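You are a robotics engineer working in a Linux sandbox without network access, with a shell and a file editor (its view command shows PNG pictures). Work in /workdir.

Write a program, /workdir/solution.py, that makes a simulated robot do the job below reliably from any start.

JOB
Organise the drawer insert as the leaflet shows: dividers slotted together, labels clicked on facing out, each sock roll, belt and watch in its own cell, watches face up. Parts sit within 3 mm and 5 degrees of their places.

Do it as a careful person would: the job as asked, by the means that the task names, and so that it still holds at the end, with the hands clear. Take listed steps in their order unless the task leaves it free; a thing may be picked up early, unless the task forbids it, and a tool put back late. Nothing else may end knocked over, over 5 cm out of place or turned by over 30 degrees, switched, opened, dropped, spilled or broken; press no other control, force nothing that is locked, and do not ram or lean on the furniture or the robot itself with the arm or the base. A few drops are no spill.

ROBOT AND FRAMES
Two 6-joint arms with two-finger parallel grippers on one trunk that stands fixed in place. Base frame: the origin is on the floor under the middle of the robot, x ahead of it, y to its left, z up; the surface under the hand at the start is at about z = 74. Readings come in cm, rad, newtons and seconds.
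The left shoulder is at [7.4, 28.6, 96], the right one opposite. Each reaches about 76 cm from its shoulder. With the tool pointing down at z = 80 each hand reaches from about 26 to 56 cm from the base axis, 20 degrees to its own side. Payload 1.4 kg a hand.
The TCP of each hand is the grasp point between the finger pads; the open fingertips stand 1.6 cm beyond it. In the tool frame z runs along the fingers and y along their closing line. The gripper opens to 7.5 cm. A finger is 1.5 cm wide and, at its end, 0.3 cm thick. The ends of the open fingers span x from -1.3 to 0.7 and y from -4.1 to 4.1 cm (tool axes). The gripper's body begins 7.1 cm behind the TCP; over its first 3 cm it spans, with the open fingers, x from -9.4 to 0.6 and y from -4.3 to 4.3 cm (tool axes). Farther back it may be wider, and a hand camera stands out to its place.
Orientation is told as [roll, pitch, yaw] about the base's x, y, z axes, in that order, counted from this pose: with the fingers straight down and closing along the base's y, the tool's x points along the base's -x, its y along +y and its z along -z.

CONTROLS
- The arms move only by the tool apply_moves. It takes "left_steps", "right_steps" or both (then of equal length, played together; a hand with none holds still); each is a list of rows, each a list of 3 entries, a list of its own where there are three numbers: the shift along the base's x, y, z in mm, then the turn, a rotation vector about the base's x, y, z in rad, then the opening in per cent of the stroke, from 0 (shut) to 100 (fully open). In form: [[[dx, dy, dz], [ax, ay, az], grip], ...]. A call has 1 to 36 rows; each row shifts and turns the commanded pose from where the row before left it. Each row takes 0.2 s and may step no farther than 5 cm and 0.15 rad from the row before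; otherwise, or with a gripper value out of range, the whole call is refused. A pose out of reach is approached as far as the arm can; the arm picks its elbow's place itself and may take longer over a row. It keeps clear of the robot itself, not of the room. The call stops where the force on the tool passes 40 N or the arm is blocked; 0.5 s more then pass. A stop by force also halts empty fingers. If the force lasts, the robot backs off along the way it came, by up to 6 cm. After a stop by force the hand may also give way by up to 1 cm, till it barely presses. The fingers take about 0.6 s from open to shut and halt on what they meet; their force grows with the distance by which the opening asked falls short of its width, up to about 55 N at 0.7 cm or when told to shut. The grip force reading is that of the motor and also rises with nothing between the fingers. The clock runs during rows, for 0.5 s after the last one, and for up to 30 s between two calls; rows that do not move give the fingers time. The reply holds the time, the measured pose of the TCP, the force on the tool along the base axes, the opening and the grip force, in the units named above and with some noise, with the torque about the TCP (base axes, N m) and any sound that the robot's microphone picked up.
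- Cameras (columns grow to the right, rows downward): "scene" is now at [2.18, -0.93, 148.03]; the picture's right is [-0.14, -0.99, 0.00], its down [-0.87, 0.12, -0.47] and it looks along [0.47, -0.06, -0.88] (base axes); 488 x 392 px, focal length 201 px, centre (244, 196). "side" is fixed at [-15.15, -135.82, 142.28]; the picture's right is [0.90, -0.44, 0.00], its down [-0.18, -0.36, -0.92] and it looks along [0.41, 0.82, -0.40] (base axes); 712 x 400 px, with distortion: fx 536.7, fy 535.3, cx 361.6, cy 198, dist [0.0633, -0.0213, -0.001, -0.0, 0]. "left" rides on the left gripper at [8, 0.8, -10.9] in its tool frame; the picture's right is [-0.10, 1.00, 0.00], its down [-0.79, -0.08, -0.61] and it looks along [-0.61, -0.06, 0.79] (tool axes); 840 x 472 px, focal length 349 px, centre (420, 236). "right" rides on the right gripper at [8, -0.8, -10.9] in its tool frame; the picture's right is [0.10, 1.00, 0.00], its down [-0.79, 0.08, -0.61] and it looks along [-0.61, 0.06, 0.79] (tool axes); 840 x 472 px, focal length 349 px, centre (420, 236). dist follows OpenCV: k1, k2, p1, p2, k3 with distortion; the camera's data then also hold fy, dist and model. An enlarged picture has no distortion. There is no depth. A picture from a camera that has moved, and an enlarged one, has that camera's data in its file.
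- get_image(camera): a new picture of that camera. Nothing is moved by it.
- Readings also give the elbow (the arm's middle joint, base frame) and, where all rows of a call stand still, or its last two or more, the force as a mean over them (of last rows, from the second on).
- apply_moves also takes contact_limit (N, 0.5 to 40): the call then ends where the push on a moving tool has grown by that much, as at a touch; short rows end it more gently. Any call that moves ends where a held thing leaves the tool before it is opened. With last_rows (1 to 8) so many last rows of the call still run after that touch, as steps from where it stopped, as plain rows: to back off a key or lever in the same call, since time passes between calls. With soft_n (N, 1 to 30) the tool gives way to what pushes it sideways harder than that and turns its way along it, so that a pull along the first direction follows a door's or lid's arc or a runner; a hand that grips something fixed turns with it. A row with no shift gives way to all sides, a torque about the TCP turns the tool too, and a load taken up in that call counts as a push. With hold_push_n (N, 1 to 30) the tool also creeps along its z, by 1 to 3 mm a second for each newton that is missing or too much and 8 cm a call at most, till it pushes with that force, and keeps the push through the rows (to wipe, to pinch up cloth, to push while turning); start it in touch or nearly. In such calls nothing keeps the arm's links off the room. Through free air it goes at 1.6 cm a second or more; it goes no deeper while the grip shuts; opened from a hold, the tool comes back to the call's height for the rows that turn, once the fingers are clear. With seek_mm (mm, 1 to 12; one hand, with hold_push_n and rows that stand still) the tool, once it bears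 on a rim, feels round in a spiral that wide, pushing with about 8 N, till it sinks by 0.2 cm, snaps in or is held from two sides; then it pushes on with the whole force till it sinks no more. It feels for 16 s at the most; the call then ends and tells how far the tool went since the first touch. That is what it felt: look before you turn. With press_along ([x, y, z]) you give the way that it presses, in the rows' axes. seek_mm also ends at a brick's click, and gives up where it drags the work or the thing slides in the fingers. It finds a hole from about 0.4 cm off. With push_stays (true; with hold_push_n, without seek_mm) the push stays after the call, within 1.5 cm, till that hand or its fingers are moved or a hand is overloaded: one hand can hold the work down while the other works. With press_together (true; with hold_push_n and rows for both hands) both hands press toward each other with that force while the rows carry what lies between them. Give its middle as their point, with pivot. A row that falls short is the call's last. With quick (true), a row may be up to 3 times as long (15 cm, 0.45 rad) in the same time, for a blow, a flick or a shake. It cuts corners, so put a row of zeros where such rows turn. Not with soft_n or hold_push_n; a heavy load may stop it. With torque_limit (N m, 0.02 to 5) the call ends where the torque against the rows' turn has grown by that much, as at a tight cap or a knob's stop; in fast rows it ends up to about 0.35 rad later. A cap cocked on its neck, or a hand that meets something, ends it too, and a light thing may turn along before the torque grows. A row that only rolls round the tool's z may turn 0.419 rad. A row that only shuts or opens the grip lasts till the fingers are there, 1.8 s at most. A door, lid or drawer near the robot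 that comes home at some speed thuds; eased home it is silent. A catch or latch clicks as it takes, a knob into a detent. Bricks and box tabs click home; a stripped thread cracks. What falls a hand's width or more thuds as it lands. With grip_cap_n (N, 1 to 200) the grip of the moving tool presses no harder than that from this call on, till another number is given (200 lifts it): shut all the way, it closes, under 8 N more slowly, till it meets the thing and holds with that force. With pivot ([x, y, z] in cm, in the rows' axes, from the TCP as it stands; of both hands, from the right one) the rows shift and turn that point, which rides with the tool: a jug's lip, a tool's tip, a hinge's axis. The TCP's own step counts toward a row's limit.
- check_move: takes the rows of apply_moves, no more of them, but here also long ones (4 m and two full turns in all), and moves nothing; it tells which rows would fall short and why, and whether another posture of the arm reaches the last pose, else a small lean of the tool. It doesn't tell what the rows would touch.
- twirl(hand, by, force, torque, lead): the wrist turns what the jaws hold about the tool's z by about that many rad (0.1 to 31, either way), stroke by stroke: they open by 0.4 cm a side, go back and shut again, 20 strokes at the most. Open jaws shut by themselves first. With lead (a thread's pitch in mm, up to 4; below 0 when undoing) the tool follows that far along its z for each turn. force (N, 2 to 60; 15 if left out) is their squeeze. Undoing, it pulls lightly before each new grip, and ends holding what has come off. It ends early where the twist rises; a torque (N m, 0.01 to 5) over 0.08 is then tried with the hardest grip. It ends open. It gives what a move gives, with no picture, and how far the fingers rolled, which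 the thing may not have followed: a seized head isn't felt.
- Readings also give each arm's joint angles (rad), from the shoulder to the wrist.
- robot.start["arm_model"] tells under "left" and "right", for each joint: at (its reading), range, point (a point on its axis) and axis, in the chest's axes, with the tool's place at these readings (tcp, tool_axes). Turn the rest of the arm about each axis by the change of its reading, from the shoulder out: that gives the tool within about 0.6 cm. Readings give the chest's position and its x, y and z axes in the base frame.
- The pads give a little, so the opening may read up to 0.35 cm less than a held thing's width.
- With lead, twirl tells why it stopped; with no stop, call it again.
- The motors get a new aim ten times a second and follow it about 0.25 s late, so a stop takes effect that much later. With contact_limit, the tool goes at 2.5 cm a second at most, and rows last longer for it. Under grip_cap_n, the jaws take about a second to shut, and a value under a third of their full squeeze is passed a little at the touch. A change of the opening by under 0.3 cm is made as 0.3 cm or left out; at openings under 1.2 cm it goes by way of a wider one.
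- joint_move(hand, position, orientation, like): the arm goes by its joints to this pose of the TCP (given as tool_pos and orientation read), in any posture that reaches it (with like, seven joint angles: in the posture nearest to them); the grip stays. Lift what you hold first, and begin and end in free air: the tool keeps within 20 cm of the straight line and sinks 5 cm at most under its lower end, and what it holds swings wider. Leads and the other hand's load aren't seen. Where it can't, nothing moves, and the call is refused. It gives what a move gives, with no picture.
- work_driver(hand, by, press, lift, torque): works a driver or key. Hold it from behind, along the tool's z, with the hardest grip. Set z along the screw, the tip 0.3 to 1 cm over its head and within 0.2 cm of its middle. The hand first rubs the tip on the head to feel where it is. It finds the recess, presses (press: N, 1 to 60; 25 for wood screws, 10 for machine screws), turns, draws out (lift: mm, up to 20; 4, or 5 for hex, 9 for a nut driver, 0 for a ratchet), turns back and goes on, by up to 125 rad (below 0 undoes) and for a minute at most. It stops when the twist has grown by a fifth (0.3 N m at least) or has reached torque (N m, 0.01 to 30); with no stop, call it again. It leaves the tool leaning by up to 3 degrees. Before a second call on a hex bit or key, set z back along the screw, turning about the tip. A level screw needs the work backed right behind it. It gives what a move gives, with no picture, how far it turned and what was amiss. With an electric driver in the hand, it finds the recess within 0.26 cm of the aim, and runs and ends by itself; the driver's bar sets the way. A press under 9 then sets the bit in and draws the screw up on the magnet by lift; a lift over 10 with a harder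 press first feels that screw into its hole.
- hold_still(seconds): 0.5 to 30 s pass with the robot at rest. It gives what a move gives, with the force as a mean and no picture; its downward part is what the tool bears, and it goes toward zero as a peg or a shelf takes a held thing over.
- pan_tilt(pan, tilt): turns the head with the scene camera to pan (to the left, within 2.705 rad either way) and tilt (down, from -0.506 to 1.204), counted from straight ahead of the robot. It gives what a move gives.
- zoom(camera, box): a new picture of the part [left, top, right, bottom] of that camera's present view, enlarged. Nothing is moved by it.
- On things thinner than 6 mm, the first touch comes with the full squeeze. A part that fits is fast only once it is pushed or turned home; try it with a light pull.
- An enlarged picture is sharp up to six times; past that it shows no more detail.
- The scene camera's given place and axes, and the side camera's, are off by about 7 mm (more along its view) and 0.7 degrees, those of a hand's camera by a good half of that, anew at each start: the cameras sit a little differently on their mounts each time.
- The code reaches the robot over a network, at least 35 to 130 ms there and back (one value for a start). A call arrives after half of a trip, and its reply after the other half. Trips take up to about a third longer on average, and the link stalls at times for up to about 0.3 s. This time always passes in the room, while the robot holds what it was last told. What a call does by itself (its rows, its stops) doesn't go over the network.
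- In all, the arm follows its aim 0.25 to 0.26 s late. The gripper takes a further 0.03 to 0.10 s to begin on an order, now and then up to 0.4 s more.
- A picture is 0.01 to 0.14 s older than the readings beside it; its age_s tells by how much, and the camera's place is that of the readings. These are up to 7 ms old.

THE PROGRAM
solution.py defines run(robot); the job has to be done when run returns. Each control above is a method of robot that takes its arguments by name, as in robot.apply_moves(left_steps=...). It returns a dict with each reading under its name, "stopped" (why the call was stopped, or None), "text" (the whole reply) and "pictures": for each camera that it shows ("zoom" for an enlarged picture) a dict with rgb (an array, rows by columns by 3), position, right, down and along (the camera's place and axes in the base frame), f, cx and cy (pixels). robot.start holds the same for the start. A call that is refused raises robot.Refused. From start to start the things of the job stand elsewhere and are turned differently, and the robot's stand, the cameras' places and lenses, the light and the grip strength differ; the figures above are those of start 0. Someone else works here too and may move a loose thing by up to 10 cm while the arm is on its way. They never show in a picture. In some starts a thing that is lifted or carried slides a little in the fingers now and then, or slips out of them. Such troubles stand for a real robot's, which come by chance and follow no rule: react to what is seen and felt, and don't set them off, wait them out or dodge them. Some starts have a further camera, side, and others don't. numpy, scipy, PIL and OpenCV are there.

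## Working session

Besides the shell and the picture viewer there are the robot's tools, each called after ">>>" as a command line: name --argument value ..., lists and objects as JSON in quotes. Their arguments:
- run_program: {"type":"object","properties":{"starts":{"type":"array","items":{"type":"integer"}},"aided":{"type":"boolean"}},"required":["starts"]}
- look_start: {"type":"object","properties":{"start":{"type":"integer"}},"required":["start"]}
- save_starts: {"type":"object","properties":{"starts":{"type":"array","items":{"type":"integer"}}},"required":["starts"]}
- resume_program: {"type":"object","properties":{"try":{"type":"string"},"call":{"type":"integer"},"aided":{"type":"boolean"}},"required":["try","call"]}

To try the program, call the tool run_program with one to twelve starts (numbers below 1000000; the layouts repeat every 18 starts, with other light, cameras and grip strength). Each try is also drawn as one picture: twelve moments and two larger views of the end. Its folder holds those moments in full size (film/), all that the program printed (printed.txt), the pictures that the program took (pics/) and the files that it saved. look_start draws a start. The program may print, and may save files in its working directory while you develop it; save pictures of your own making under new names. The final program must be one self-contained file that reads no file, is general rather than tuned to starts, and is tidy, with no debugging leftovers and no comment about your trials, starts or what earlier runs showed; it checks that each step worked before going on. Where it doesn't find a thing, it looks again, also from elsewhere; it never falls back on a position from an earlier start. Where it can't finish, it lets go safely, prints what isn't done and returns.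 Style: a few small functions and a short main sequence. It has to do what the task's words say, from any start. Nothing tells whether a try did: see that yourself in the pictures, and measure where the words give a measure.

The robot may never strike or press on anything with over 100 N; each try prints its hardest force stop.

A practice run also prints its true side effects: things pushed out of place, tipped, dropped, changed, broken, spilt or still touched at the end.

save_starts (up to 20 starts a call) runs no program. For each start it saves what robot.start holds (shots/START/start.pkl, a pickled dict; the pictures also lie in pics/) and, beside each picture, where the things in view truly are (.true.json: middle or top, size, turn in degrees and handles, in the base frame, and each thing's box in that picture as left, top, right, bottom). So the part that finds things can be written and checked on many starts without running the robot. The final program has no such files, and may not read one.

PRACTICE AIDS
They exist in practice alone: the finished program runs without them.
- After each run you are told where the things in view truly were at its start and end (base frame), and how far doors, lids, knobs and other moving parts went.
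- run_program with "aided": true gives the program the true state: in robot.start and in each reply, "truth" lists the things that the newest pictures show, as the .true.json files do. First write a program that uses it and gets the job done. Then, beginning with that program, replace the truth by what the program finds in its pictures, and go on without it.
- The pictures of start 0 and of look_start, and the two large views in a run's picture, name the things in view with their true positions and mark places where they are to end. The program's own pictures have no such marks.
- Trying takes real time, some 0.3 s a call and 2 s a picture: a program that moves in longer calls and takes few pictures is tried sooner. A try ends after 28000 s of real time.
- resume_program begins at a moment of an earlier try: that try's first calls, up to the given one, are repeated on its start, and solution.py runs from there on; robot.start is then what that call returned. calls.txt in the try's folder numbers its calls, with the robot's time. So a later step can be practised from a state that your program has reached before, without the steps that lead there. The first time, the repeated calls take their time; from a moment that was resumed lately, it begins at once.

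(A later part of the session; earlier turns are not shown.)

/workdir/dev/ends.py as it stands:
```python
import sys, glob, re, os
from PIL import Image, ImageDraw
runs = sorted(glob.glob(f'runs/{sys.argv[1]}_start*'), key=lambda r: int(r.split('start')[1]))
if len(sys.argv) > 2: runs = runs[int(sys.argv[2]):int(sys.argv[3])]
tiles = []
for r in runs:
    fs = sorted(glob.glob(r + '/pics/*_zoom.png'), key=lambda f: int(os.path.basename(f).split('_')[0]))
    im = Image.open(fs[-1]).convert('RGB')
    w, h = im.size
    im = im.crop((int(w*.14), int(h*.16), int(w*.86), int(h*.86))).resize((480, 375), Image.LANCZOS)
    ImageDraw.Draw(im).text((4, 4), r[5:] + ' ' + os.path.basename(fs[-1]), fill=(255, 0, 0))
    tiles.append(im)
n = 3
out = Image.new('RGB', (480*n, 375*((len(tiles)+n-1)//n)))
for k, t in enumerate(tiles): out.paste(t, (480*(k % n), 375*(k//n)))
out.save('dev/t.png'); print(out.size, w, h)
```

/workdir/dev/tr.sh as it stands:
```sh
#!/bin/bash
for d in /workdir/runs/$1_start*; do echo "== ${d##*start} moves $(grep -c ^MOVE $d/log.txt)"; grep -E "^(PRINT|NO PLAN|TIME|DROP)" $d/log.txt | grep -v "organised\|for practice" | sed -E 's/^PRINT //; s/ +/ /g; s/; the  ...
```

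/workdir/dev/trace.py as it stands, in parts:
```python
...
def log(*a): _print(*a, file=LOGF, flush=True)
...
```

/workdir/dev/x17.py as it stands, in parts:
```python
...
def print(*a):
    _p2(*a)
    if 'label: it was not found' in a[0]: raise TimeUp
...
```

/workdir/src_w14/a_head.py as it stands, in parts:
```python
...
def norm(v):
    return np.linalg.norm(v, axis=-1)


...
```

>>> run_program --starts '[168,169,170,171,172,173,174,175,176,177,178,179]'

```text
start 168: the program ran to its end; ended at 2385 s after 1054 calls; force stops 0; side effects: none; picture: runs/050_start168/film.png
truly, at the start (base frame, cm): drawer insert middle [39.9, 1.9, 78.0], turned -90.0 degrees; long divider middle [41.8, 22.4, 76.8], turned 0.0 degrees; long divider middle [41.8, 26.2, 76.8], turned 0.0 degrees; short divider middle [41.8, 30.0, 76.8], turned 0.0 degrees; short divider middle [41.8, 33.8, 76.8], turned 0.0 degrees; short divider middle [41.7, 37.6, 76.8], turned 0.0 degrees; sock roll middle [46.4, -20.1, 77.2], turned -96.0 degrees; sock roll middle [29.0, -28.9, 77.2], turned -90.0 degrees; sock roll middle [44.6, -37.2, 77.2], turned 177.0 degrees; sock roll middle [37.7, -20.1, 77.2], turned -96.0 degrees; sock roll middle [57.0, -29.2, 77.2], turned 92.0 degrees; sock roll middle [37.7, -37.7, 77.2], turned -84.0 degrees; coiled belt middle [51.8, -48.8, 75.5], turned 57.0 degrees; coiled belt middle [28.9, -20.1, 76.3], turned 20.0 degrees; coiled belt middle [37.7, -28.9, 76.3], turned 130.0 degrees; padded watch middle [57.3, -21.2, 77.0], turned -62.0 degrees
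truly, at the end (base frame, cm): drawer insert middle [39.8, 1.9, 78.0], turned -90.0 degrees; long divider middle [43.8, 1.9, 77.6], turned -90.0 degrees; long divider middle [35.8, 1.9, 77.6], turned -90.0 degrees; short divider middle [39.9, -5.5, 77.6], turned 0.0 degrees; short divider middle [39.8, 1.9, 77.6], turned 0.0 degrees; short divider middle [39.8, 9.5, 77.6], turned 0.0 degrees; sock roll middle [47.7, 13.2, 78.0], turned -90.0 degrees; sock roll middle [39.7, 13.2, 78.0], turned -90.0 degrees; sock roll middle [31.8, 13.0, 78.0], turned -91.0 degrees; sock roll middle [47.8, 5.7, 78.0], turned -89.0 degrees; sock roll middle [39.8, 5.7, 78.0], turned 91.0 degrees; sock roll middle [31.8, 5.5, 78.0], turned 90.0 degrees; coiled belt middle [47.8, -1.8, 77.1], turned 57.0 degrees; coiled belt middle [39.7, -1.8, 77.1], turned 125.0 degrees; coiled belt middle [32.0, -1.9, 77.1], turned 70.0 degrees; padded watch middle [47.9, -9.4, 77.8], turned 90.0 degrees
The drawer insert is organised.

start 169: the program ran to its end; ended at 2727 s after 1226 calls; force stops 0; side effects: none; picture: runs/050_start169/film.png
truly, at the start (base frame, cm): drawer insert middle [45.5, -4.0, 78.0], turned -90.0 degrees; long divider middle [47.5, 16.5, 76.8], turned 0.0 degrees; long divider middle [47.5, 20.3, 76.8], turned 0.0 degrees; short divider middle [47.5, 24.1, 76.8], turned 0.0 degrees; short divider middle [47.5, 27.9, 76.8], turned 0.0 degrees; short divider middle [47.5, 31.7, 76.8], turned 0.0 degrees; sock roll middle [51.9, -26.0, 77.2], turned -96.0 degrees; sock roll middle [31.8, -39.0, 77.2], turned -148.0 degrees; sock roll middle [51.9, -43.6, 77.2], turned -84.0 degrees; sock roll middle [43.2, -26.0, 77.2], turned -96.0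 degrees; sock roll middle [60.6, -34.8, 77.2], turned -90.0 degrees; sock roll middle [42.3, -45.5, 77.2], turned 7.0 degrees; coiled belt middle [62.1, -46.1, 76.3], turned -130.0 degrees; coiled belt middle [32.0, -29.2, 76.3], turned 178.0 degrees; coiled belt middle [43.2, -34.8, 76.3], turned 130.0 degrees; padded watch middle [60.6, -26.0, 77.0], turned -90.0 degrees
truly, at the end (base frame, cm): drawer insert middle [45.5, -3.9, 78.0], turned -90.0 degrees; long divider middle [49.5, -3.9, 77.6], turned -90.0 degrees; long divider middle [41.4, -3.9, 77.6], turned -90.0 degrees; short divider middle [45.5, -11.4, 77.6], turned 0.0 degrees; short divider middle [45.5, -3.9, 77.6], turned 0.0 degrees; short divider middle [45.5, 3.6, 77.6], turned 0.0 degrees; sock roll middle [53.6, 7.3, 78.0], turned -91.0 degrees; sock roll middle [45.6, 7.5, 78.0], turned -91.0 degrees; sock roll middle [37.6, 7.4, 78.0], turned 89.0 degrees; sock roll middle [53.6, -0.2, 78.0], turned -91.0 degrees; sock roll middle [45.5, -0.1, 78.0], turned -89.0 degrees; sock roll middle [37.5, 0.0, 78.0], turned 90.0 degrees; coiled belt middle [53.4, -7.7, 77.1], turned -70.0 degrees; coiled belt middle [45.5, -7.7, 77.1], turned 11.0 degrees; coiled belt middle [37.3, -7.7, 77.1], turned -125.0 degrees; padded watch middle [53.4, -15.0, 77.8], turned -89.0 degrees
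The drawer insert is organised.

start 170: the program ran to its end; ended at 2835 s after 1258 calls; force stops 0; side effects: none; picture: runs/050_start170/film.png
truly, at the start (base frame, cm): drawer insert middle [35.5, 6.0, 78.0], turned -90.0 degrees; long divider middle [37.5, 26.5, 76.8], turned 0.0 degrees; long divider middle [37.5, 30.3, 76.8], turned 0.0 degrees; short divider middle [37.5, 34.1, 76.8], turned 0.0 degrees; short divider middle [37.5, 37.9, 76.8], turned 0.0 degrees; short divider middle [37.5, 41.7, 76.8], turned 0.0 degrees; sock roll middle [41.9, -16.0, 77.2], turned -96.0 degrees; sock roll middle [24.6, -26.9, 77.2], turned 15.0 degrees; sock roll middle [41.9, -33.6, 77.2], turned -84.0 degrees; sock roll middle [33.2, -16.0, 77.2], turned -96.0 degrees; sock roll middle [51.5, -29.4, 77.2], turned 112.0 degrees; sock roll middle [28.9, -37.3, 77.2], turned -101.0 degrees; coiled belt middle [47.1, -43.5, 75.5], turned 95.0 degrees; coiled belt middle [24.5, -16.0, 76.3], turned 20.0 degrees; coiled belt middle [33.2, -24.8, 76.3], turned 130.0 degrees; padded watch middle [50.9, -13.7, 77.0], turned -173.0 degrees
truly, at the end (base frame, cm): drawer insert middle [35.5, 6.0, 78.0], turned -90.0 degrees; long divider middle [39.5, 6.1, 77.6], turned -90.0 degrees; long divider middle [31.5, 6.1, 77.6], turned -90.0 degrees; short divider middle [35.5, -1.5, 77.6], turned 0.0 degrees; short divider middle [35.5, 6.0, 77.6], turned 0.0 degrees; short divider middle [35.5, 13.6, 77.6], turned 0.0 degrees; sock roll middle [43.5, 17.3, 78.0], turned -90.0 degrees; sock roll middle [35.7, 17.4, 78.0], turned 89.0 degrees; sock roll middle [27.6, 17.3, 78.0], turned 90.0 degrees; sock roll middle [43.4, 9.8, 78.0], turned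 -91.0 degrees; sock roll middle [35.5, 9.8, 78.0], turned -90.0 degrees; sock roll middle [27.6, 10.0, 78.0], turned 90.0 degrees; coiled belt middle [43.6, 2.5, 77.1], turned 95.0 degrees; coiled belt middle [35.5, 2.4, 77.1], turned 108.0 degrees; coiled belt middle [27.6, 2.3, 77.1], turned 70.0 degrees; padded watch middle [43.5, -5.2, 77.8], turned -90.0 degrees
The drawer insert is organised.

start 171: the program ran to its end; ended at 2305 s after 1045 calls; force stops 0; side effects: none; picture: runs/050_start171/film.png
truly, at the start (base frame, cm): drawer insert middle [40.5, 6.0, 78.0], turned -90.0 degrees; long divider middle [42.5, 26.5, 76.8], turned 0.0 degrees; long divider middle [42.5, 30.3, 76.8], turned 0.0 degrees; short divider middle [42.5, 34.1, 76.8], turned 0.0 degrees; short divider middle [42.5, 37.9, 76.8], turned 0.0 degrees; short divider middle [42.5, 41.7, 76.8], turned 0.0 degrees; sock roll middle [46.9, -16.0, 77.2], turned -96.0 degrees; sock roll middle [29.5, -24.8, 77.2], turned -90.0 degrees; sock roll middle [46.9, -33.6, 77.2], turned -84.0 degrees; sock roll middle [38.2, -16.0, 77.2], turned -96.0 degrees; sock roll middle [48.2, -41.6, 76.4], turned 169.0 degrees; sock roll middle [39.5, -39.4, 76.9], turned -109.0 degrees; coiled belt middle [58.8, -43.0, 75.5], turned 5.0 degrees; coiled belt middle [31.0, -16.0, 76.3], turned -85.0 degrees; coiled belt middle [38.2, -24.8, 76.3], turned 130.0 degrees; padded watch middle [56.3, -32.4, 77.0], turned 89.0 degrees
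truly, at the end (base frame, cm): drawer insert middle [40.5, 6.0, 78.0], turned -90.0 degrees; long divider middle [44.5, 6.1, 77.6], turned -90.0 degrees; long divider middle [36.6, 6.1, 77.6], turned -90.0 degrees; short divider middle [40.5, -1.5, 77.6], turned 0.0 degrees; short divider middle [40.5, 6.1, 77.6], turned 0.0 degrees; short divider middle [40.5, 13.6, 77.6], turned 0.0 degrees; sock roll middle [48.5, 17.3, 78.0], turned -91.0 degrees; sock roll middle [40.4, 17.2, 78.0], turned -90.0 degrees; sock roll middle [32.5, 17.3, 78.0], turned 90.0 degrees; sock roll middle [48.6, 9.7, 78.0], turned -91.0 degrees; sock roll middle [40.6, 9.8, 78.0], turned -90.0 degrees; sock roll middle [32.5, 9.9, 78.0], turned 91.0 degrees; coiled belt middle [48.8, 2.1, 77.1], turned 50.0 degrees; coiled belt middle [40.6, 2.2, 77.1], turned 6.0 degrees; coiled belt middle [32.6, 2.3, 77.1], turned 70.0 degrees; padded watch middle [48.5, -5.2, 77.8], turned 91.0 degrees
The drawer insert is organised.

start 172: the program ran to its end; ended at 2353 s after 1009 calls; force stops 0; side effects: none; picture: runs/050_start172/film.png
truly, at the start (base frame, cm): drawer insert middle [40.5, 1.0, 78.0], turned -90.0 degrees; long divider middle [42.5, 21.5, 76.8], turned 0.0 degrees; long divider middle [42.5, 25.3, 76.8], turned 0.0 degrees; short divider middle [42.5, 29.1, 76.8], turned 0.0 degrees; short divider middle [42.5, 32.9, 76.8], turned 0.0 degrees; short divider middle [42.5, 36.7, 76.8], turned 0.0 degrees; sock roll middle [46.9, -21.0, 77.2], turned -96.0 degrees; sock roll middle [29.5, -29.8, 77.2], turned -90.0 degrees; sock roll middle [46.9, -38.6, 77.2], turned -84.0 degrees; sock roll middle [38.2, -21.0, 77.2], turned -96.0 degrees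; sock roll middle [54.7, -30.8, 77.2], turned -33.0 degrees; sock roll middle [38.2, -38.6, 77.2], turned -84.0 degrees; coiled belt middle [57.2, -41.8, 76.3], turned 132.0 degrees; coiled belt middle [30.5, -20.7, 76.3], turned -7.0 degrees; coiled belt middle [38.2, -29.8, 76.3], turned 130.0 degrees; padded watch middle [55.6, -21.0, 77.0], turned -90.0 degrees
truly, at the end (base frame, cm): drawer insert middle [40.5, 1.1, 78.0], turned -90.0 degrees; long divider middle [44.5, 1.1, 77.6], turned -90.0 degrees; long divider middle [36.5, 1.0, 77.6], turned -90.0 degrees; short divider middle [40.5, -6.5, 77.6], turned 0.0 degrees; short divider middle [40.5, 1.1, 77.6], turned 0.0 degrees; short divider middle [40.5, 8.5, 77.6], turned 0.0 degrees; sock roll middle [48.5, 12.2, 78.0], turned -91.0 degrees; sock roll middle [40.5, 12.2, 78.0], turned -91.0 degrees; sock roll middle [32.4, 12.3, 78.0], turned 91.0 degrees; sock roll middle [48.4, 4.9, 78.0], turned -89.0 degrees; sock roll middle [40.5, 4.9, 78.0], turned 90.0 degrees; sock roll middle [32.5, 4.7, 78.0], turned 90.0 degrees; coiled belt middle [48.4, -2.6, 77.1], turned -155.0 degrees; coiled belt middle [40.5, -2.6, 77.1], turned 83.0 degrees; coiled belt middle [32.4, -2.8, 77.1], turned -155.0 degrees; padded watch middle [48.5, -10.2, 77.8], turned -90.0 degrees
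The drawer insert is organised.

start 173: the program ran to its end; ended at 2817 s after 1324 calls; force stops 0; side effects: none; picture: runs/050_start173/film.png
truly, at the start (base frame, cm): drawer insert middle [45.5, 6.0, 78.0], turned -90.0 degrees; long divider middle [47.5, 26.5, 76.8], turned 0.0 degrees; long divider middle [47.5, 30.3, 76.8], turned 0.0 degrees; short divider middle [47.5, 34.1, 76.8], turned 0.0 degrees; short divider middle [47.5, 37.9, 76.8], turned 0.0 degrees; short divider middle [47.5, 41.7, 76.8], turned 0.0 degrees; sock roll middle [51.9, -16.0, 77.2], turned -96.0 degrees; sock roll middle [34.5, -24.8, 77.2], turned -90.0 degrees; sock roll middle [51.9, -33.6, 77.2], turned -84.0 degrees; sock roll middle [43.2, -16.0, 77.2], turned -96.0 degrees; sock roll middle [59.5, -31.2, 77.2], turned -106.0 degrees; sock roll middle [43.2, -33.6, 77.2], turned -84.0 degrees; coiled belt middle [61.9, -42.4, 75.5], turned 108.0 degrees; coiled belt middle [34.5, -16.0, 76.3], turned 20.0 degrees; coiled belt middle [43.2, -24.8, 76.3], turned 130.0 degrees; padded watch middle [59.8, -18.8, 77.0], turned 14.0 degrees
truly, at the end (base frame, cm): drawer insert middle [45.5, 6.1, 78.0], turned -90.0 degrees; long divider middle [49.5, 6.1, 77.6], turned -90.0 degrees; long divider middle [41.5, 6.1, 77.6], turned -90.0 degrees; short divider middle [45.5, -1.4, 77.6], turned 0.0 degrees; short divider middle [45.5, 6.0, 77.6], turned 0.0 degrees; short divider middle [45.5, 13.5, 77.6], turned 0.0 degrees; sock roll middle [53.5, 17.4, 78.0], turned -91.0 degrees; sock roll middle [45.5, 17.3, 78.0], turned -91.0 degrees; sock roll middle [37.8, 17.4, 78.0], turned 88.0 degrees; sock roll middle [53.6, 9.9, 78.0],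 turned -90.0 degrees; sock roll middle [45.5, 9.6, 78.0], turned -91.0 degrees; sock roll middle [37.5, 9.8, 78.0], turned 90.0 degrees; coiled belt middle [53.6, 2.4, 77.1], turned 122.0 degrees; coiled belt middle [45.6, 2.1, 77.1], turned -26.0 degrees; coiled belt middle [37.6, 2.3, 77.1], turned 70.0 degrees; padded watch middle [53.5, -5.1, 77.8], turned 90.0 degrees
The drawer insert is organised.

start 174: the program ran to its end; ended at 2656 s after 1206 calls; force stops 0; side effects: none; picture: runs/050_start174/film.png
truly, at the start (base frame, cm): drawer insert middle [50.4, -3.5, 78.0], turned -92.0 degrees; long divider middle [53.0, 17.0, 76.8], turned -2.0 degrees; long divider middle [53.1, 20.8, 76.8], turned -2.0 degrees; short divider middle [53.2, 24.6, 76.8], turned -2.0 degrees; short divider middle [53.4, 28.4, 76.8], turned -2.0 degrees; short divider middle [53.5, 32.2, 76.8], turned -2.0 degrees; sock roll middle [56.2, -25.6, 77.2], turned -98.0 degrees; sock roll middle [38.6, -33.9, 77.2], turned -92.0 degrees; sock roll middle [55.7, -43.2, 77.2], turned -86.0 degrees; sock roll middle [47.5, -25.4, 77.2], turned -98.0 degrees; sock roll middle [64.7, -34.7, 77.2], turned -92.0 degrees; sock roll middle [47.0, -43.0, 77.2], turned -86.0 degrees; coiled belt middle [61.1, -52.8, 75.5], turned 11.0 degrees; coiled belt middle [35.9, -25.7, 76.3], turned 85.0 degrees; coiled belt middle [47.3, -34.2, 76.3], turned 128.0 degrees; padded watch middle [64.9, -25.9, 77.0], turned -92.0 degrees
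truly, at the end (base frame, cm): drawer insert middle [50.4, -3.3, 78.0], turned -92.0 degrees; long divider middle [54.4, -3.4, 77.6], turned -92.0 degrees; long divider middle [46.4, -3.2, 77.6], turned -92.0 degrees; short divider middle [50.1, -10.9, 77.6], turned -2.0 degrees; short divider middle [50.4, -3.4, 77.6], turned -2.0 degrees; short divider middle [50.6, 4.1, 77.6], turned -2.0 degrees; sock roll middle [58.9, 7.6, 78.0], turned -92.0 degrees; sock roll middle [50.8, 7.9, 78.0], turned -92.0 degrees; sock roll middle [42.6, 8.0, 78.0], turned 88.0 degrees; sock roll middle [58.4, 0.2, 78.0], turned -91.0 degrees; sock roll middle [50.4, 0.6, 78.0], turned -91.0 degrees; sock roll middle [42.5, 0.7, 78.0], turned 88.0 degrees; coiled belt middle [58.3, -7.4, 77.1], turned 100.0 degrees; coiled belt middle [50.3, -7.0, 77.1], turned 152.0 degrees; coiled belt middle [42.2, -6.9, 77.1], turned -112.0 degrees; padded watch middle [57.8, -14.9, 77.8], turned -90.0 degrees
The drawer insert is organised.

start 175: the program ran to its end; ended at 2209 s after 1038 calls; force stops 0; side effects: none; picture: runs/050_start175/film.png
truly, at the start (base frame, cm): drawer insert middle [45.5, 11.0, 78.0], turned -90.0 degrees; long divider middle [47.5, 31.5, 76.8], turned 0.0 degrees; long divider middle [47.5, 35.3, 76.8], turned 0.0 degrees; short divider middle [47.5, 39.1, 76.8], turned 0.0 degrees; short divider middle [47.5, 42.9, 76.8], turned 0.0 degrees; short divider middle [47.5, 46.7, 76.8], turned 0.0 degrees; sock roll middle [51.9, -11.0, 77.2], turned -96.0 degrees; sock roll middle [34.5, -19.8, 77.2], turned -90.0 degrees; sock roll middle [51.9, -28.6, 77.2], turned -84.0 degrees; sock roll middle [43.2, -11.0, 77.2], turned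 -96.0 degrees; sock roll middle [60.6, -19.8, 77.2], turned -90.0 degrees; sock roll middle [43.6, -30.3, 77.2], turned -58.0 degrees; coiled belt middle [62.8, -32.3, 76.3], turned -76.0 degrees; coiled belt middle [34.5, -11.0, 76.3], turned 20.0 degrees; coiled belt middle [43.2, -19.8, 76.3], turned 130.0 degrees; padded watch middle [60.6, -11.0, 77.0], turned -90.0 degrees
truly, at the end (base frame, cm): drawer insert middle [45.5, 11.0, 78.0], turned -90.0 degrees; long divider middle [49.5, 11.0, 77.6], turned -90.0 degrees; long divider middle [41.5, 11.0, 77.6], turned -90.0 degrees; short divider middle [45.5, 3.5, 77.6], turned 0.0 degrees; short divider middle [45.5, 11.0, 77.6], turned 0.0 degrees; short divider middle [45.5, 18.5, 77.6], turned 0.0 degrees; sock roll middle [53.5, 22.3, 78.0], turned -92.0 degrees; sock roll middle [45.4, 22.3, 78.0], turned -91.0 degrees; sock roll middle [37.8, 22.3, 78.0], turned 90.0 degrees; sock roll middle [53.6, 14.6, 78.0], turned -91.0 degrees; sock roll middle [45.6, 14.7, 78.0], turned -91.0 degrees; sock roll middle [37.6, 14.7, 78.0], turned 90.0 degrees; coiled belt middle [53.4, 7.2, 77.1], turned -103.0 degrees; coiled belt middle [45.6, 7.2, 77.1], turned 80.0 degrees; coiled belt middle [37.5, 7.4, 77.1], turned -98.0 degrees; padded watch middle [53.6, -0.2, 77.8], turned -90.0 degrees
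The drawer insert is organised.

start 176: the program ran to its end; ended at 2269 s after 1061 calls; force stops 0; side effects: none; picture: runs/050_start176/film.png
truly, at the start (base frame, cm): drawer insert middle [45.5, 6.0, 78.0], turned -90.0 degrees; long divider middle [47.5, 26.5, 76.8], turned 0.0 degrees; long divider middle [47.5, 30.3, 76.8], turned 0.0 degrees; short divider middle [47.5, 34.1, 76.8], turned 0.0 degrees; short divider middle [47.5, 37.9, 76.8], turned 0.0 degrees; short divider middle [47.5, 41.7, 76.8], turned 0.0 degrees; sock roll middle [51.9, -16.0, 77.2], turned -96.0 degrees; sock roll middle [34.5, -24.8, 77.2], turned -90.0 degrees; sock roll middle [51.9, -33.6, 77.2], turned -84.0 degrees; sock roll middle [43.2, -16.0, 77.2], turned -96.0 degrees; sock roll middle [60.1, -19.6, 77.2], turned -54.0 degrees; sock roll middle [40.5, -34.5, 77.2], turned 7.0 degrees; coiled belt middle [60.6, -33.6, 76.3], turned -90.0 degrees; coiled belt middle [34.5, -16.0, 76.3], turned 20.0 degrees; coiled belt middle [43.2, -24.8, 76.3], turned 130.0 degrees; padded watch middle [55.6, -43.5, 76.2], turned 174.0 degrees
truly, at the end (base frame, cm): drawer insert middle [45.5, 6.0, 78.0], turned -90.0 degrees; long divider middle [49.5, 6.0, 77.6], turned -90.0 degrees; long divider middle [41.5, 6.0, 77.6], turned -90.0 degrees; short divider middle [45.5, -1.5, 77.6], turned 0.0 degrees; short divider middle [45.5, 6.1, 77.6], turned 0.0 degrees; short divider middle [45.5, 13.6, 77.6], turned 0.0 degrees; sock roll middle [53.5, 17.2, 78.0], turned 89.0 degrees; sock roll middle [45.5, 17.3, 78.0], turned -91.0 degrees; sock roll middle [37.5, 17.3, 78.0], turned 91.0 degrees; sock roll middle [53.5, 9.6, 78.0], turned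 -91.0 degrees; sock roll middle [45.4, 9.8, 78.0], turned -89.0 degrees; sock roll middle [37.5, 9.7, 78.0], turned 91.0 degrees; coiled belt middle [53.6, 2.3, 77.1], turned 0.0 degrees; coiled belt middle [45.6, 2.4, 77.1], turned 35.0 degrees; coiled belt middle [37.3, 2.2, 77.1], turned -95.0 degrees; padded watch middle [53.4, -5.2, 77.8], turned -89.0 degrees
The drawer insert is organised.

start 177: the program ran to its end; ended at 3273 s after 1409 calls; force stops 0; side effects: none; picture: runs/050_start177/film.png
truly, at the start (base frame, cm): drawer insert middle [50.5, 6.0, 78.0], turned -90.0 degrees; long divider middle [52.5, 26.5, 76.8], turned 0.0 degrees; long divider middle [52.5, 30.3, 76.8], turned 0.0 degrees; short divider middle [52.5, 34.1, 76.8], turned 0.0 degrees; short divider middle [52.5, 37.9, 76.8], turned 0.0 degrees; short divider middle [52.5, 41.7, 76.8], turned 0.0 degrees; sock roll middle [56.9, -16.0, 77.2], turned -96.0 degrees; sock roll middle [39.5, -24.8, 77.2], turned -90.0 degrees; sock roll middle [56.9, -33.6, 77.2], turned -84.0 degrees; sock roll middle [48.2, -16.0, 77.2], turned -96.0 degrees; sock roll middle [64.9, -27.8, 77.2], turned 92.0 degrees; sock roll middle [48.2, -33.6, 77.2], turned -84.0 degrees; coiled belt middle [66.1, -36.9, 76.3], turned -39.0 degrees; coiled belt middle [39.7, -17.6, 76.3], turned -1.0 degrees; coiled belt middle [48.2, -24.8, 76.3], turned 130.0 degrees; padded watch middle [68.4, -10.2, 77.0], turned 119.0 degrees
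truly, at the end (base frame, cm): drawer insert middle [50.4, 6.1, 78.0], turned -90.0 degrees; long divider middle [54.4, 6.1, 77.6], turned -90.0 degrees; long divider middle [46.4, 6.1, 77.6], turned -90.0 degrees; short divider middle [50.4, -1.4, 77.6], turned 0.0 degrees; short divider middle [50.4, 6.1, 77.6], turned 0.0 degrees; short divider middle [50.5, 13.6, 77.6], turned 0.0 degrees; sock roll middle [58.5, 17.2, 78.0], turned -90.0 degrees; sock roll middle [50.4, 17.4, 78.0], turned -90.0 degrees; sock roll middle [42.5, 17.2, 78.0], turned 89.0 degrees; sock roll middle [58.3, 9.8, 78.0], turned -90.0 degrees; sock roll middle [50.3, 9.8, 78.0], turned 91.0 degrees; sock roll middle [42.4, 9.8, 78.0], turned 91.0 degrees; coiled belt middle [58.3, 2.4, 77.1], turned 141.0 degrees; coiled belt middle [50.4, 2.3, 77.1], turned -60.0 degrees; coiled belt middle [42.6, 2.4, 77.1], turned 70.0 degrees; padded watch middle [58.6, -5.2, 77.8], turned 89.0 degrees
The drawer insert is organised.

start 178: the program ran to its end; ended at 2390 s after 1083 calls; force stops 0; side effects: none; picture: runs/050_start178/film.png
truly, at the start (base frame, cm): drawer insert middle [40.5, 11.0, 78.0], turned -90.0 degrees; long divider middle [42.5, 31.5, 76.8], turned 0.0 degrees; long divider middle [42.5, 35.3, 76.8], turned 0.0 degrees; short divider middle [42.5, 39.1, 76.8], turned 0.0 degrees; short divider middle [42.5, 42.9, 76.8], turned 0.0 degrees; short divider middle [42.5, 46.7, 76.8], turned 0.0 degrees; sock roll middle [46.9, -11.0, 77.2], turned -96.0 degrees; sock roll middle [29.5, -19.8, 77.2], turned -90.0 degrees; sock roll middle [46.9, -28.6, 77.2], turned -84.0 degrees; sock roll middle [38.2, -11.0, 77.2], turned -96.0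 degrees; sock roll middle [49.9, -37.7, 76.4], turned 79.0 degrees; sock roll middle [38.2, -28.6, 77.2], turned -84.0 degrees; coiled belt middle [55.6, -28.6, 76.3], turned -90.0 degrees; coiled belt middle [29.5, -11.0, 76.3], turned 20.0 degrees; coiled belt middle [38.2, -19.8, 76.3], turned 130.0 degrees; padded watch middle [57.2, -20.3, 77.0], turned 7.0 degrees
truly, at the end (base frame, cm): drawer insert middle [40.5, 11.0, 78.0], turned -90.0 degrees; long divider middle [44.5, 11.0, 77.6], turned -90.0 degrees; long divider middle [36.5, 11.0, 77.6], turned -90.0 degrees; short divider middle [40.5, 3.6, 77.6], turned 0.0 degrees; short divider middle [40.5, 11.0, 77.6], turned 0.0 degrees; short divider middle [40.5, 18.5, 77.6], turned 0.0 degrees; sock roll middle [48.5, 22.2, 78.0], turned -90.0 degrees; sock roll middle [40.4, 22.3, 78.0], turned -90.0 degrees; sock roll middle [32.6, 22.1, 78.0], turned 90.0 degrees; sock roll middle [48.3, 14.7, 78.0], turned -90.0 degrees; sock roll middle [40.5, 14.8, 78.0], turned 89.0 degrees; sock roll middle [32.4, 14.9, 78.0], turned -90.0 degrees; coiled belt middle [48.4, 7.0, 77.1], turned 0.0 degrees; coiled belt middle [40.5, 7.4, 77.1], turned -85.0 degrees; coiled belt middle [32.7, 7.2, 77.1], turned 55.0 degrees; padded watch middle [48.3, -0.3, 77.8], turned 90.0 degrees
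The drawer insert is organised.

start 179: the program ran to its end; ended at 2421 s after 1073 calls; force stops 0; side effects: none; picture: runs/050_start179/film.png
truly, at the start (base frame, cm): drawer insert middle [45.5, -4.0, 78.0], turned -90.0 degrees; long divider middle [47.5, 16.5, 76.8], turned 0.0 degrees; long divider middle [47.5, 20.3, 76.8], turned 0.0 degrees; short divider middle [47.5, 24.1, 76.8], turned 0.0 degrees; short divider middle [47.5, 27.9, 76.8], turned 0.0 degrees; short divider middle [47.5, 31.7, 76.8], turned 0.0 degrees; sock roll middle [51.1, -24.6, 77.2], turned 173.0 degrees; sock roll middle [32.4, -37.2, 77.2], turned 23.0 degrees; sock roll middle [51.9, -43.6, 77.2], turned -84.0 degrees; sock roll middle [43.2, -26.0, 77.2], turned -96.0 degrees; sock roll middle [62.2, -30.0, 77.2], turned -38.0 degrees; sock roll middle [43.2, -43.6, 77.2], turned -84.0 degrees; coiled belt middle [61.8, -53.8, 75.5], turned -55.0 degrees; coiled belt middle [34.5, -26.0, 76.3], turned 20.0 degrees; coiled belt middle [43.2, -34.8, 76.3], turned 130.0 degrees; padded watch middle [62.8, -22.1, 77.0], turned 2.0 degrees
truly, at the end (base frame, cm): drawer insert middle [45.5, -4.0, 78.0], turned -90.0 degrees; long divider middle [49.5, -4.0, 77.6], turned -90.0 degrees; long divider middle [41.5, -4.0, 77.6], turned -90.0 degrees; short divider middle [45.5, -11.5, 77.6], turned 0.0 degrees; short divider middle [45.5, -4.0, 77.6], turned 0.0 degrees; short divider middle [45.5, 3.5, 77.6], turned 0.0 degrees; sock roll middle [53.5, 7.2, 78.0], turned 91.0 degrees; sock roll middle [45.5, 7.2, 78.0], turned 89.0 degrees; sock roll middle [37.5, 7.4, 78.0], turned 90.0 degrees; sock roll middle [53.5, -0.3, 78.0], turned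 -90.0 degrees; sock roll middle [45.5, -0.2, 78.0], turned -90.0 degrees; sock roll middle [37.4, -0.3, 78.0], turned 91.0 degrees; coiled belt middle [53.7, -7.7, 77.1], turned 5.0 degrees; coiled belt middle [45.4, -7.6, 77.1], turned -160.0 degrees; coiled belt middle [37.3, -7.8, 77.1], turned -79.0 degrees; padded watch middle [53.4, -15.2, 77.8], turned 89.0 degrees
The drawer insert is organised.
```

```bash
cd /workdir; dev/tr.sh 050; grep -H "judged black belt" runs/050_start171/log.txt | tail -2;  grep -H -E "judged black sock|DRAG black sock|examined.*black sock" runs/050_start17[35]/log.txt | cut -c1-170| tail -20; python dev/ends.py 050
```

```text
== 168 moves 27
521 white sock: it is not where it was
927 gold watch: the right arm stopped: stopped in row 7 (right hand): the held thing left the tool
== 169 moves 29
575 white sock: it is not where it was
587 white sock: it is not where it was
== 170 moves 31
626 grey sock: the left arm stopped: row 1 (row 1: the arm would meet the robot's body; short by 0.5 cm and 0.
635 grey sock: the right arm stopped: row 20 (row 20: the arm would meet the robot's body; short by 0.1 cm and
1108 blue watch: the fingers do not get down beside it
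1122 blue watch: the right arm stopped: row 7 (row 7: the arm would meet the robot's body; short by 0.7 cm and
== 171 moves 24
== 172 moves 23
== 173 moves 32
777 pink sock: the fingers did not catch it
1072 brown belt: it has shifted too far in the fingers
1226 blue watch: it is not where it was
== 174 moves 29
59 back long divider: it is not where it was
== 175 moves 25
== 176 moves 25
== 177 moves 28
NO PLAN black belt [[ -0.5 -0.86 0. 0.51]
1026 black belt: no way was found to bring it from where it lies to its place
== 178 moves 26
== 179 moves 26
runs/050_start171/log.txt:  judged black belt 0.3 0.0 False
runs/050_start171/log.txt:  judged black belt 0.1 0.0 True
runs/050_start173/log.txt:  examined 764 black sock [0.79 0.64] [-7.83 11.3   3.16] up 1.00
runs/050_start173/log.txt:  judged black sock 0.18 1.2 True
runs/050_start175/log.txt:  examined 586 black sock [0.75 0.64] [-7.82 11.34  3.18] up 1.00
runs/050_start175/log.txt:  judged black sock 0.2 0.8 True
runs/050_start175/log.txt:  examined 1029 black sock [0.79 0.67] [-7.84 11.34  3.19] up 1.00
runs/050_start175/log.txt:  judged black sock 0.18 0.6 True
(1440, 1500) 488 392
```

View /workdir/dev/t.png

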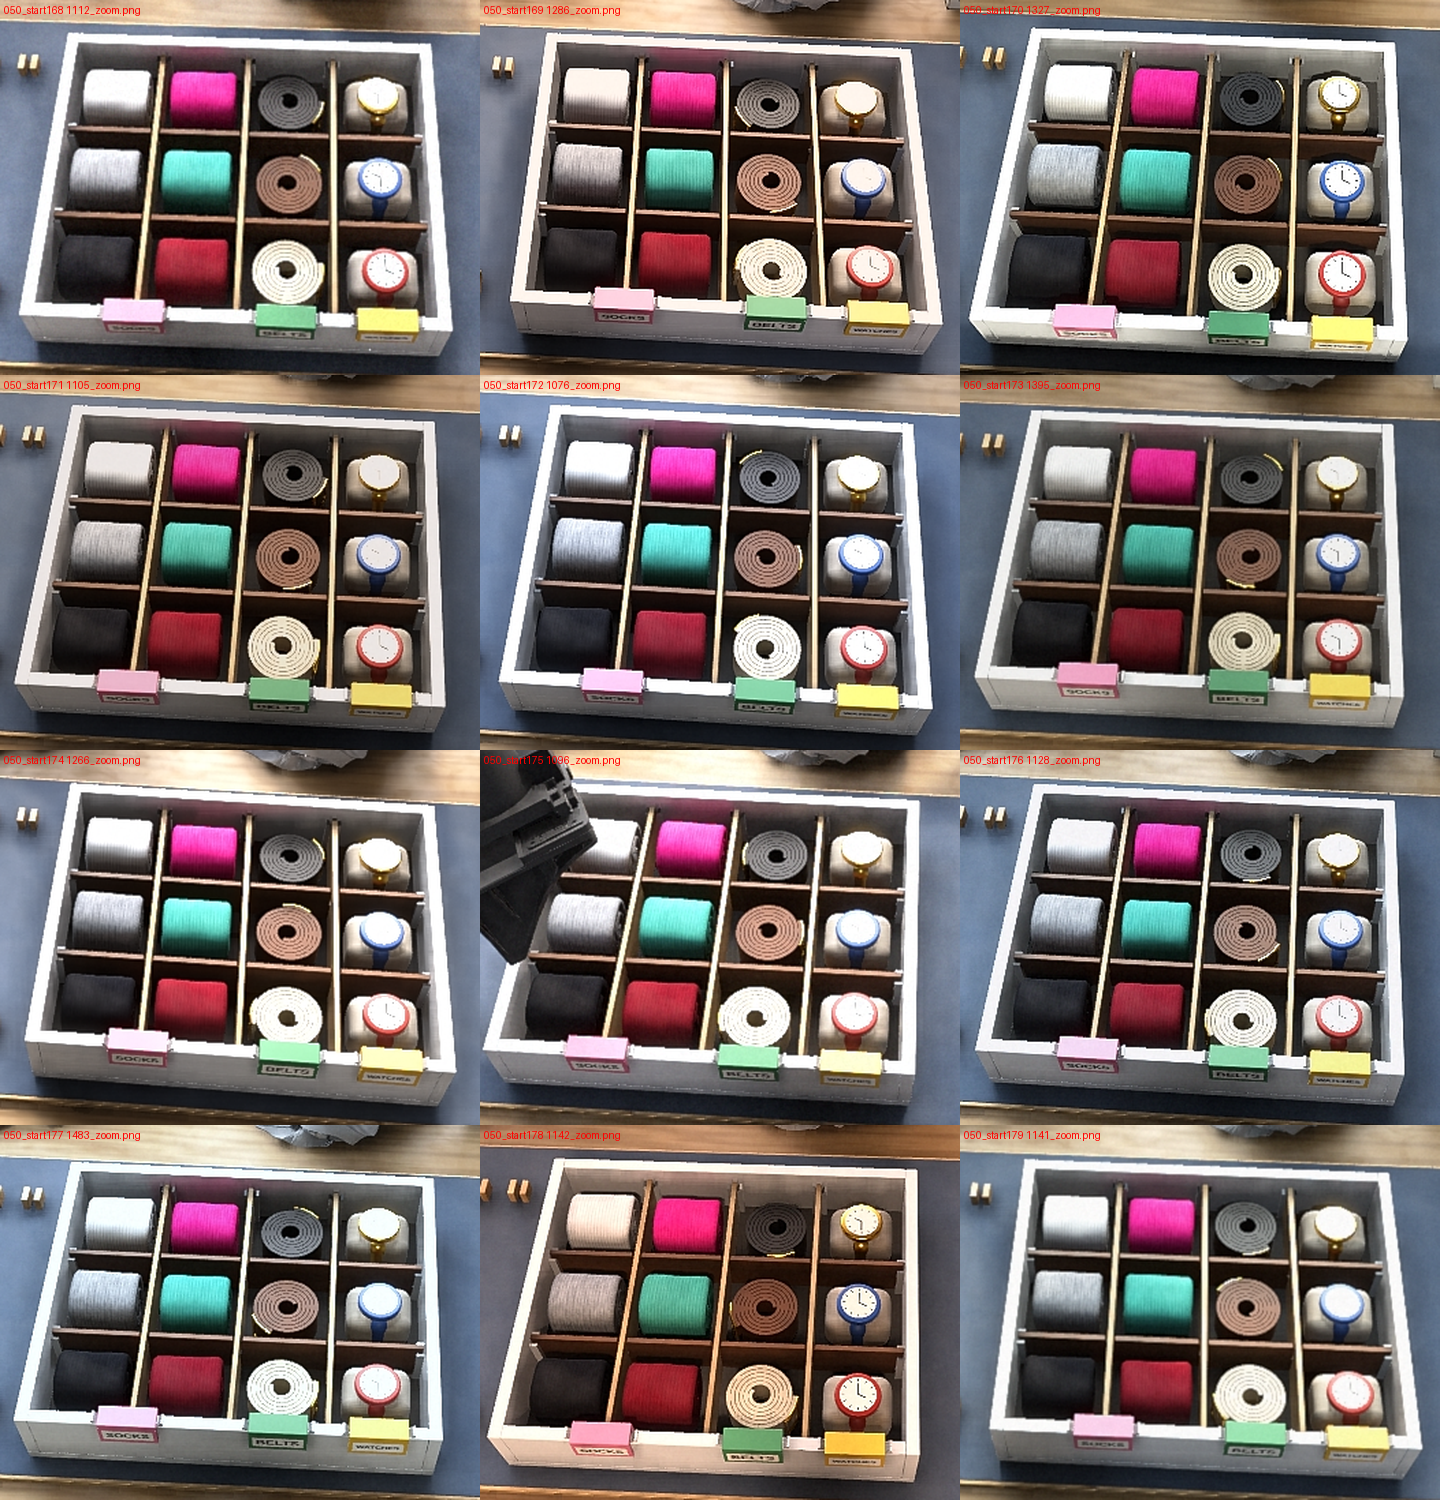

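```bash
cd /workdir && cat > dev/r1.py <<'E'
import re,numpy as np
np.set_printoptions(precision=2,suppress=True,linewidth=170)
N=['white sock','grey sock','black sock','pink sock','teal sock','red sock','black belt','brown belt','cream belt','gold watch']
D={168:((39.82,1.93),[47.7,13.2,39.7,13.2,31.8,13.0,47.8,5.7,39.8,5.7,31.8,5.5,47.8,-1.8,39.7,-1.8,32.0,-1.9,47.9,-9.4],(57,125,70)),
169:((45.48,-3.9),[53.6,7.3,45.6,7.5,37.6,7.4,53.6,-.2,45.5,-.1,37.5,0,53.4,-7.7,45.5,-7.7,37.3,-7.7,53.4,-15.0],(-70,11,-125)),
170:((35.5,6.05),[43.5,17.3,35.7,17.4,27.6,17.3,43.4,9.8,35.5,9.8,27.6,10,43.6,2.5,35.5,2.4,27.6,2.3,43.5,-5.2],(95,108,70)),
171:((40.53,6.05),[48.5,17.3,40.4,17.2,32.5,17.3,48.6,9.7,40.6,9.8,32.5,9.9,48.8,2.1,40.6,2.2,32.6,2.3,48.5,-5.2],(50,6,70)),
172:((40.5,1.05),[48.5,12.2,40.5,12.2,32.4,12.3,48.4,4.9,40.5,4.9,32.5,4.7,48.4,-2.6,40.5,-2.6,32.4,-2.8,48.5,-10.2],(-155,83,-155)),
173:((45.5,6.06),[53.5,17.4,45.5,17.3,37.8,17.4,53.6,9.9,45.5,9.6,37.5,9.8,53.6,2.4,45.6,2.1,37.6,2.3,53.5,-5.1],(122,-26,70)),
175:((45.5,11),[53.5,22.3,45.4,22.3,37.8,22.3,53.6,14.6,45.6,14.7,37.6,14.7,53.4,7.2,45.6,7.2,37.5,7.4,53.6,-.2],(-103,80,-98)),
176:((45.5,6.04),[53.5,17.2,45.5,17.3,37.5,17.3,53.5,9.6,45.4,9.8,37.5,9.7,53.6,2.3,45.6,2.4,37.3,2.2,53.4,-5.2],(0,35,-95)),
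177:((50.42,6.1),[58.5,17.2,50.4,17.4,42.5,17.2,58.3,9.8,50.3,9.8,42.4,9.8,58.3,2.4,50.4,2.3,42.6,2.4,58.6,-5.2],(141,-60,70)),
178:((40.5,11.02),[48.5,22.2,40.4,22.3,32.6,22.1,48.3,14.7,40.5,14.8,32.4,14.9,48.4,7.0,40.5,7.4,32.7,7.2,48.3,-.3],(0,-85,55)),
179:((45.5,-4),[53.5,7.2,45.5,7.2,37.5,7.4,53.5,-.3,45.5,-.2,37.4,-.3,53.7,-7.7,45.4,-7.6,37.3,-7.8,53.4,-15.2],(5,-160,-79))}
C=np.array([(x,y) for y in (11.25,3.75,-3.75,-11.25) for x in (8,0,-8)])[:10]
E=[];A=[];O=[];M=[]
for s,(c,v,a) in D.items():
    t=open(f'runs/050_start{s}/log.txt').read()
    m=np.array([[float(x) for x in re.findall(r'examined \d+ %s \[[^\]]*\] \[([^\]]*)\]'%n,t)[-1].split()][:2] for n in N])
    tr=np.reshape(v,(-1,2))-c; E.append(tr-m); A.append(a); O.append(tr-C); M.append(m-C)
E=np.array(E);O=np.array(O);M=np.array(M)
print('bias',E.mean(0).T);print('sd',E.std(0).T); print('true off mean',O.mean(0).T); print('true off sd',O.std(0).T)
e=E[:,6:9].reshape(-1,2); a=np.radians(np.ravel(A)); z=(e[:,0]+1j*e[:,1])*np.exp(-1j*a); print('belt own-frame',z.mean(),z.std(),abs(e[:,0]+1j*e[:,1]).std())
print(np.sort(np.linalg.norm(O,axis=2).ravel())[-12:]); print(E[3,6],M[3,6])
E
python dev/r1.py; grep -h -E "judged|^DRAG|^MOVE" runs/050_start*/log.txt runs/043_start*/log.txt | grep -A1 -B1 "^DRAG" | grep -E "judged|DRAG" | awk '{ if ($1=="DRAG") printf " -> "; else printf "%s %s %s|%s  ", $2,$3,$4,$5; if ($6=="True") printf "\n"}' | cut -c1-200
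```

```text
bias [[ 0.03 -0.    0.08  0.01  0.    0.02  0.05  0.04  0.03 -0.04]
 [-0.03 -0.01 -0.03 -0.07 -0.03 -0.01 -0.04 -0.02 -0.03 -0.01]]
sd [[0.04 0.04 0.07 0.03 0.03 0.03 0.08 0.09 0.11 0.05]
 [0.06 0.05 0.06 0.05 0.06 0.07 0.1  0.1  0.05 0.04]]
true off mean [[ 0.   -0.01  0.08 -0.01 -0.   -0.    0.02  0.01  0.01 -0.01]
 [-0.03  0.01 -0.01 -0.04 -0.    0.   -0.    0.01 -0.02  0.01]]
true off sd [[0.06 0.1  0.12 0.1  0.06 0.06 0.13 0.07 0.15 0.1 ]
 [0.07 0.07 0.1  0.09 0.08 0.12 0.13 0.11 0.07 0.07]]
belt own-frame (0.05531793749633469-0.09430126678564198j) 0.08373071860082927 0.04897810483041445
[0.21 0.21 0.21 0.22 0.22 0.22 0.22 0.23 0.29 0.3  0.31 0.34]
[ 0.19 -0.13] [ 0.08 -0.07]
white sock 0.2|0.5   -> white sock 0.06|0.7  
black sock 0.22|1.0   -> black sock 0.03|0.1  
pink sock 0.24|0.8   -> pink sock 0.12|0.4  
black belt 0.35|0.0   -> black belt 0.22|0.0   -> black belt 0.1|0.0  
brown belt 0.23|0.0   -> brown belt 0.04|0.0  
 -> grey sock 0.22|0.6   -> grey sock 0.19|0.5  
pink sock 0.21|0.4   -> pink sock 0.11|1.0  
red sock 0.26|0.4   -> red sock 0.18|0.4  
black belt 0.3|0.0   -> black belt 0.1|0.0  
brown belt 0.26|0.0   -> brown belt 0.06|0.0  
black belt 0.2|0.0   -> black belt 0.29|0.0   -> black belt 0.17|0.0  
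brown belt 0.27|0.0   -> brown belt 0.22|0.0   -> brown belt 0.14|0.0  
pink sock 0.36|0.1   -> pink sock 0.4|0.3   -> pink sock 0.15|0.7  
pink sock 0.25|1.0   -> pink sock 0.18|0.7  
cream belt 0.23|0.0   -> cream belt 0.16|0.0  
black belt 0.25|0.0   -> black belt 0.11|0.0  
black belt 39.78|0.0   -> black belt 35.61|0.0   -> black belt 35.1|0.0   -> black belt 35.36|0.0   -> black belt 35.63|0.0  gold watch 0.46|1.3   -> gold watch 0.25|0.1   -> gold watch 0.2|1.3  
red watch 0.3|0.4   -> red watch 0.2|1.0   -> red watch 0.18|1.5  
black belt 0.24|0.0   -> black belt 0.18|0.0  
red sock 0.3|0.2   -> red sock 0.04|0.3  
 -> black sock 0.3|0.8   -> black sock 0.04|1.9  
black belt 0.43|0.0   -> black belt 0.22|0.0  
gold watch 0.34|0.2   -> gold watch 0.03|0.5  
 -> 
```

```bash
cd /workdir && grep -v "^look" runs/050_start177/log.txt | grep -E "black belt|NO PLAN|set down|checkpoint" | grep -v "   item" | sed -n '/checkpoint red_sock/,$p' | cut -c1-190 | head -50
```

```text
checkpoint red_sock 909
  examined 920 black belt [0.79 0.63] [ 15.59 -42.8    1.55] up 1.00
  judged black belt 39.78 0.0 False
DRAG black belt 920 [-3.89  4.44] right [yaw -6 lean 35] True
  examined 952 black belt [0.76 0.65] [ 12.12 -39.11   1.65] up 1.00
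  judged black belt 35.61 0.0 False
DRAG black belt 952 [-5.89  0.39] right [yaw -3 lean 30] True
  examined 979 black belt [0.7  0.54] [  7.09 -38.83   1.51] up 1.00
  judged black belt 35.1 0.0 False
DRAG black belt 979 [-5.89  0.39] right [yaw -3 lean 22] True
  examined 1005 black belt [0.69 0.57] [  1.72 -38.54   1.62] up 1.00
  judged black belt 35.36 0.0 False
DRAG black belt 1005 [-1.5  0.1] right [yaw 87 lean 0] True
  examined 1026 black belt [0.71 0.6 ] [  0.51 -38.57   1.61] up 1.00
  judged black belt 35.63 0.0 False
NO PLAN black belt [[ -0.5   -0.86   0.     0.51]
PRINT 1026 black belt: no way was found to bring it from where it lies to its place
checkpoint black_belt 1026
  set down [0.12 0.08 0.05] [ 0.12 -0.4   0.16]
checkpoint brown_belt 1062
  set down [ 0.02  0.08 -0.04] [ 0.08 -0.13  0.02]
checkpoint cream_belt 1100
  set down [0.01 0.02 0.04] [0.07 0.07 0.08]
checkpoint gold_watch 1224
  set down [ 0.02 -0.02 -0.12] [ 0.11 -0.03 -0.04]
checkpoint blue_watch 1269
  set down [ 0.06  0.08 -0.03] [ 0.05 -0.2   0.08]
checkpoint red_watch 1311
  examined 1321 black belt [0.73 0.56] [  0.53 -38.58   1.57] up 1.00
  judged black belt 35.63 0.0 False
MOVE black belt 1321 right 5.7 from [  0.53 -38.58   0.  ] [yaw -102 lean 0] to [-10.   -24.     0.15] [yaw 105 lean 0] set_down t 3079.8
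  measure black belt (0.66, array([-0.  , -0.03,  0.1 ]), array([-0.3,  0. , -0. ]))
  set down [ 0.04  0.03 -0.08] [-0.04  0.08 -0.07]
  examined 1357 black belt [0.85 0.68] [ -9.88 -24.03   1.55] up 1.00
  judged black belt 27.05 0.0 False
MOVE black belt 1357 left 5.7 from [ -9.88 -24.03   0.  ] [yaw -16 lean 35] to [ 8.   -3.75  1.9 ] [yaw -45 lean 35] set_down t 3059.7
  measure black belt (0.76, array([-0.08,  0.07,  0.15]), array([0.6, 0.5, 0. ]))
  set down [-0.03 -0.07  0.09] [-0.09 -0.12 -0.05]
  examined 1405 black belt [0.72 0.68] [ 7.87 -3.82  2.36] up 1.00
  judged black belt 0.15 0.0 True
checkpoint black_belt 1405
```

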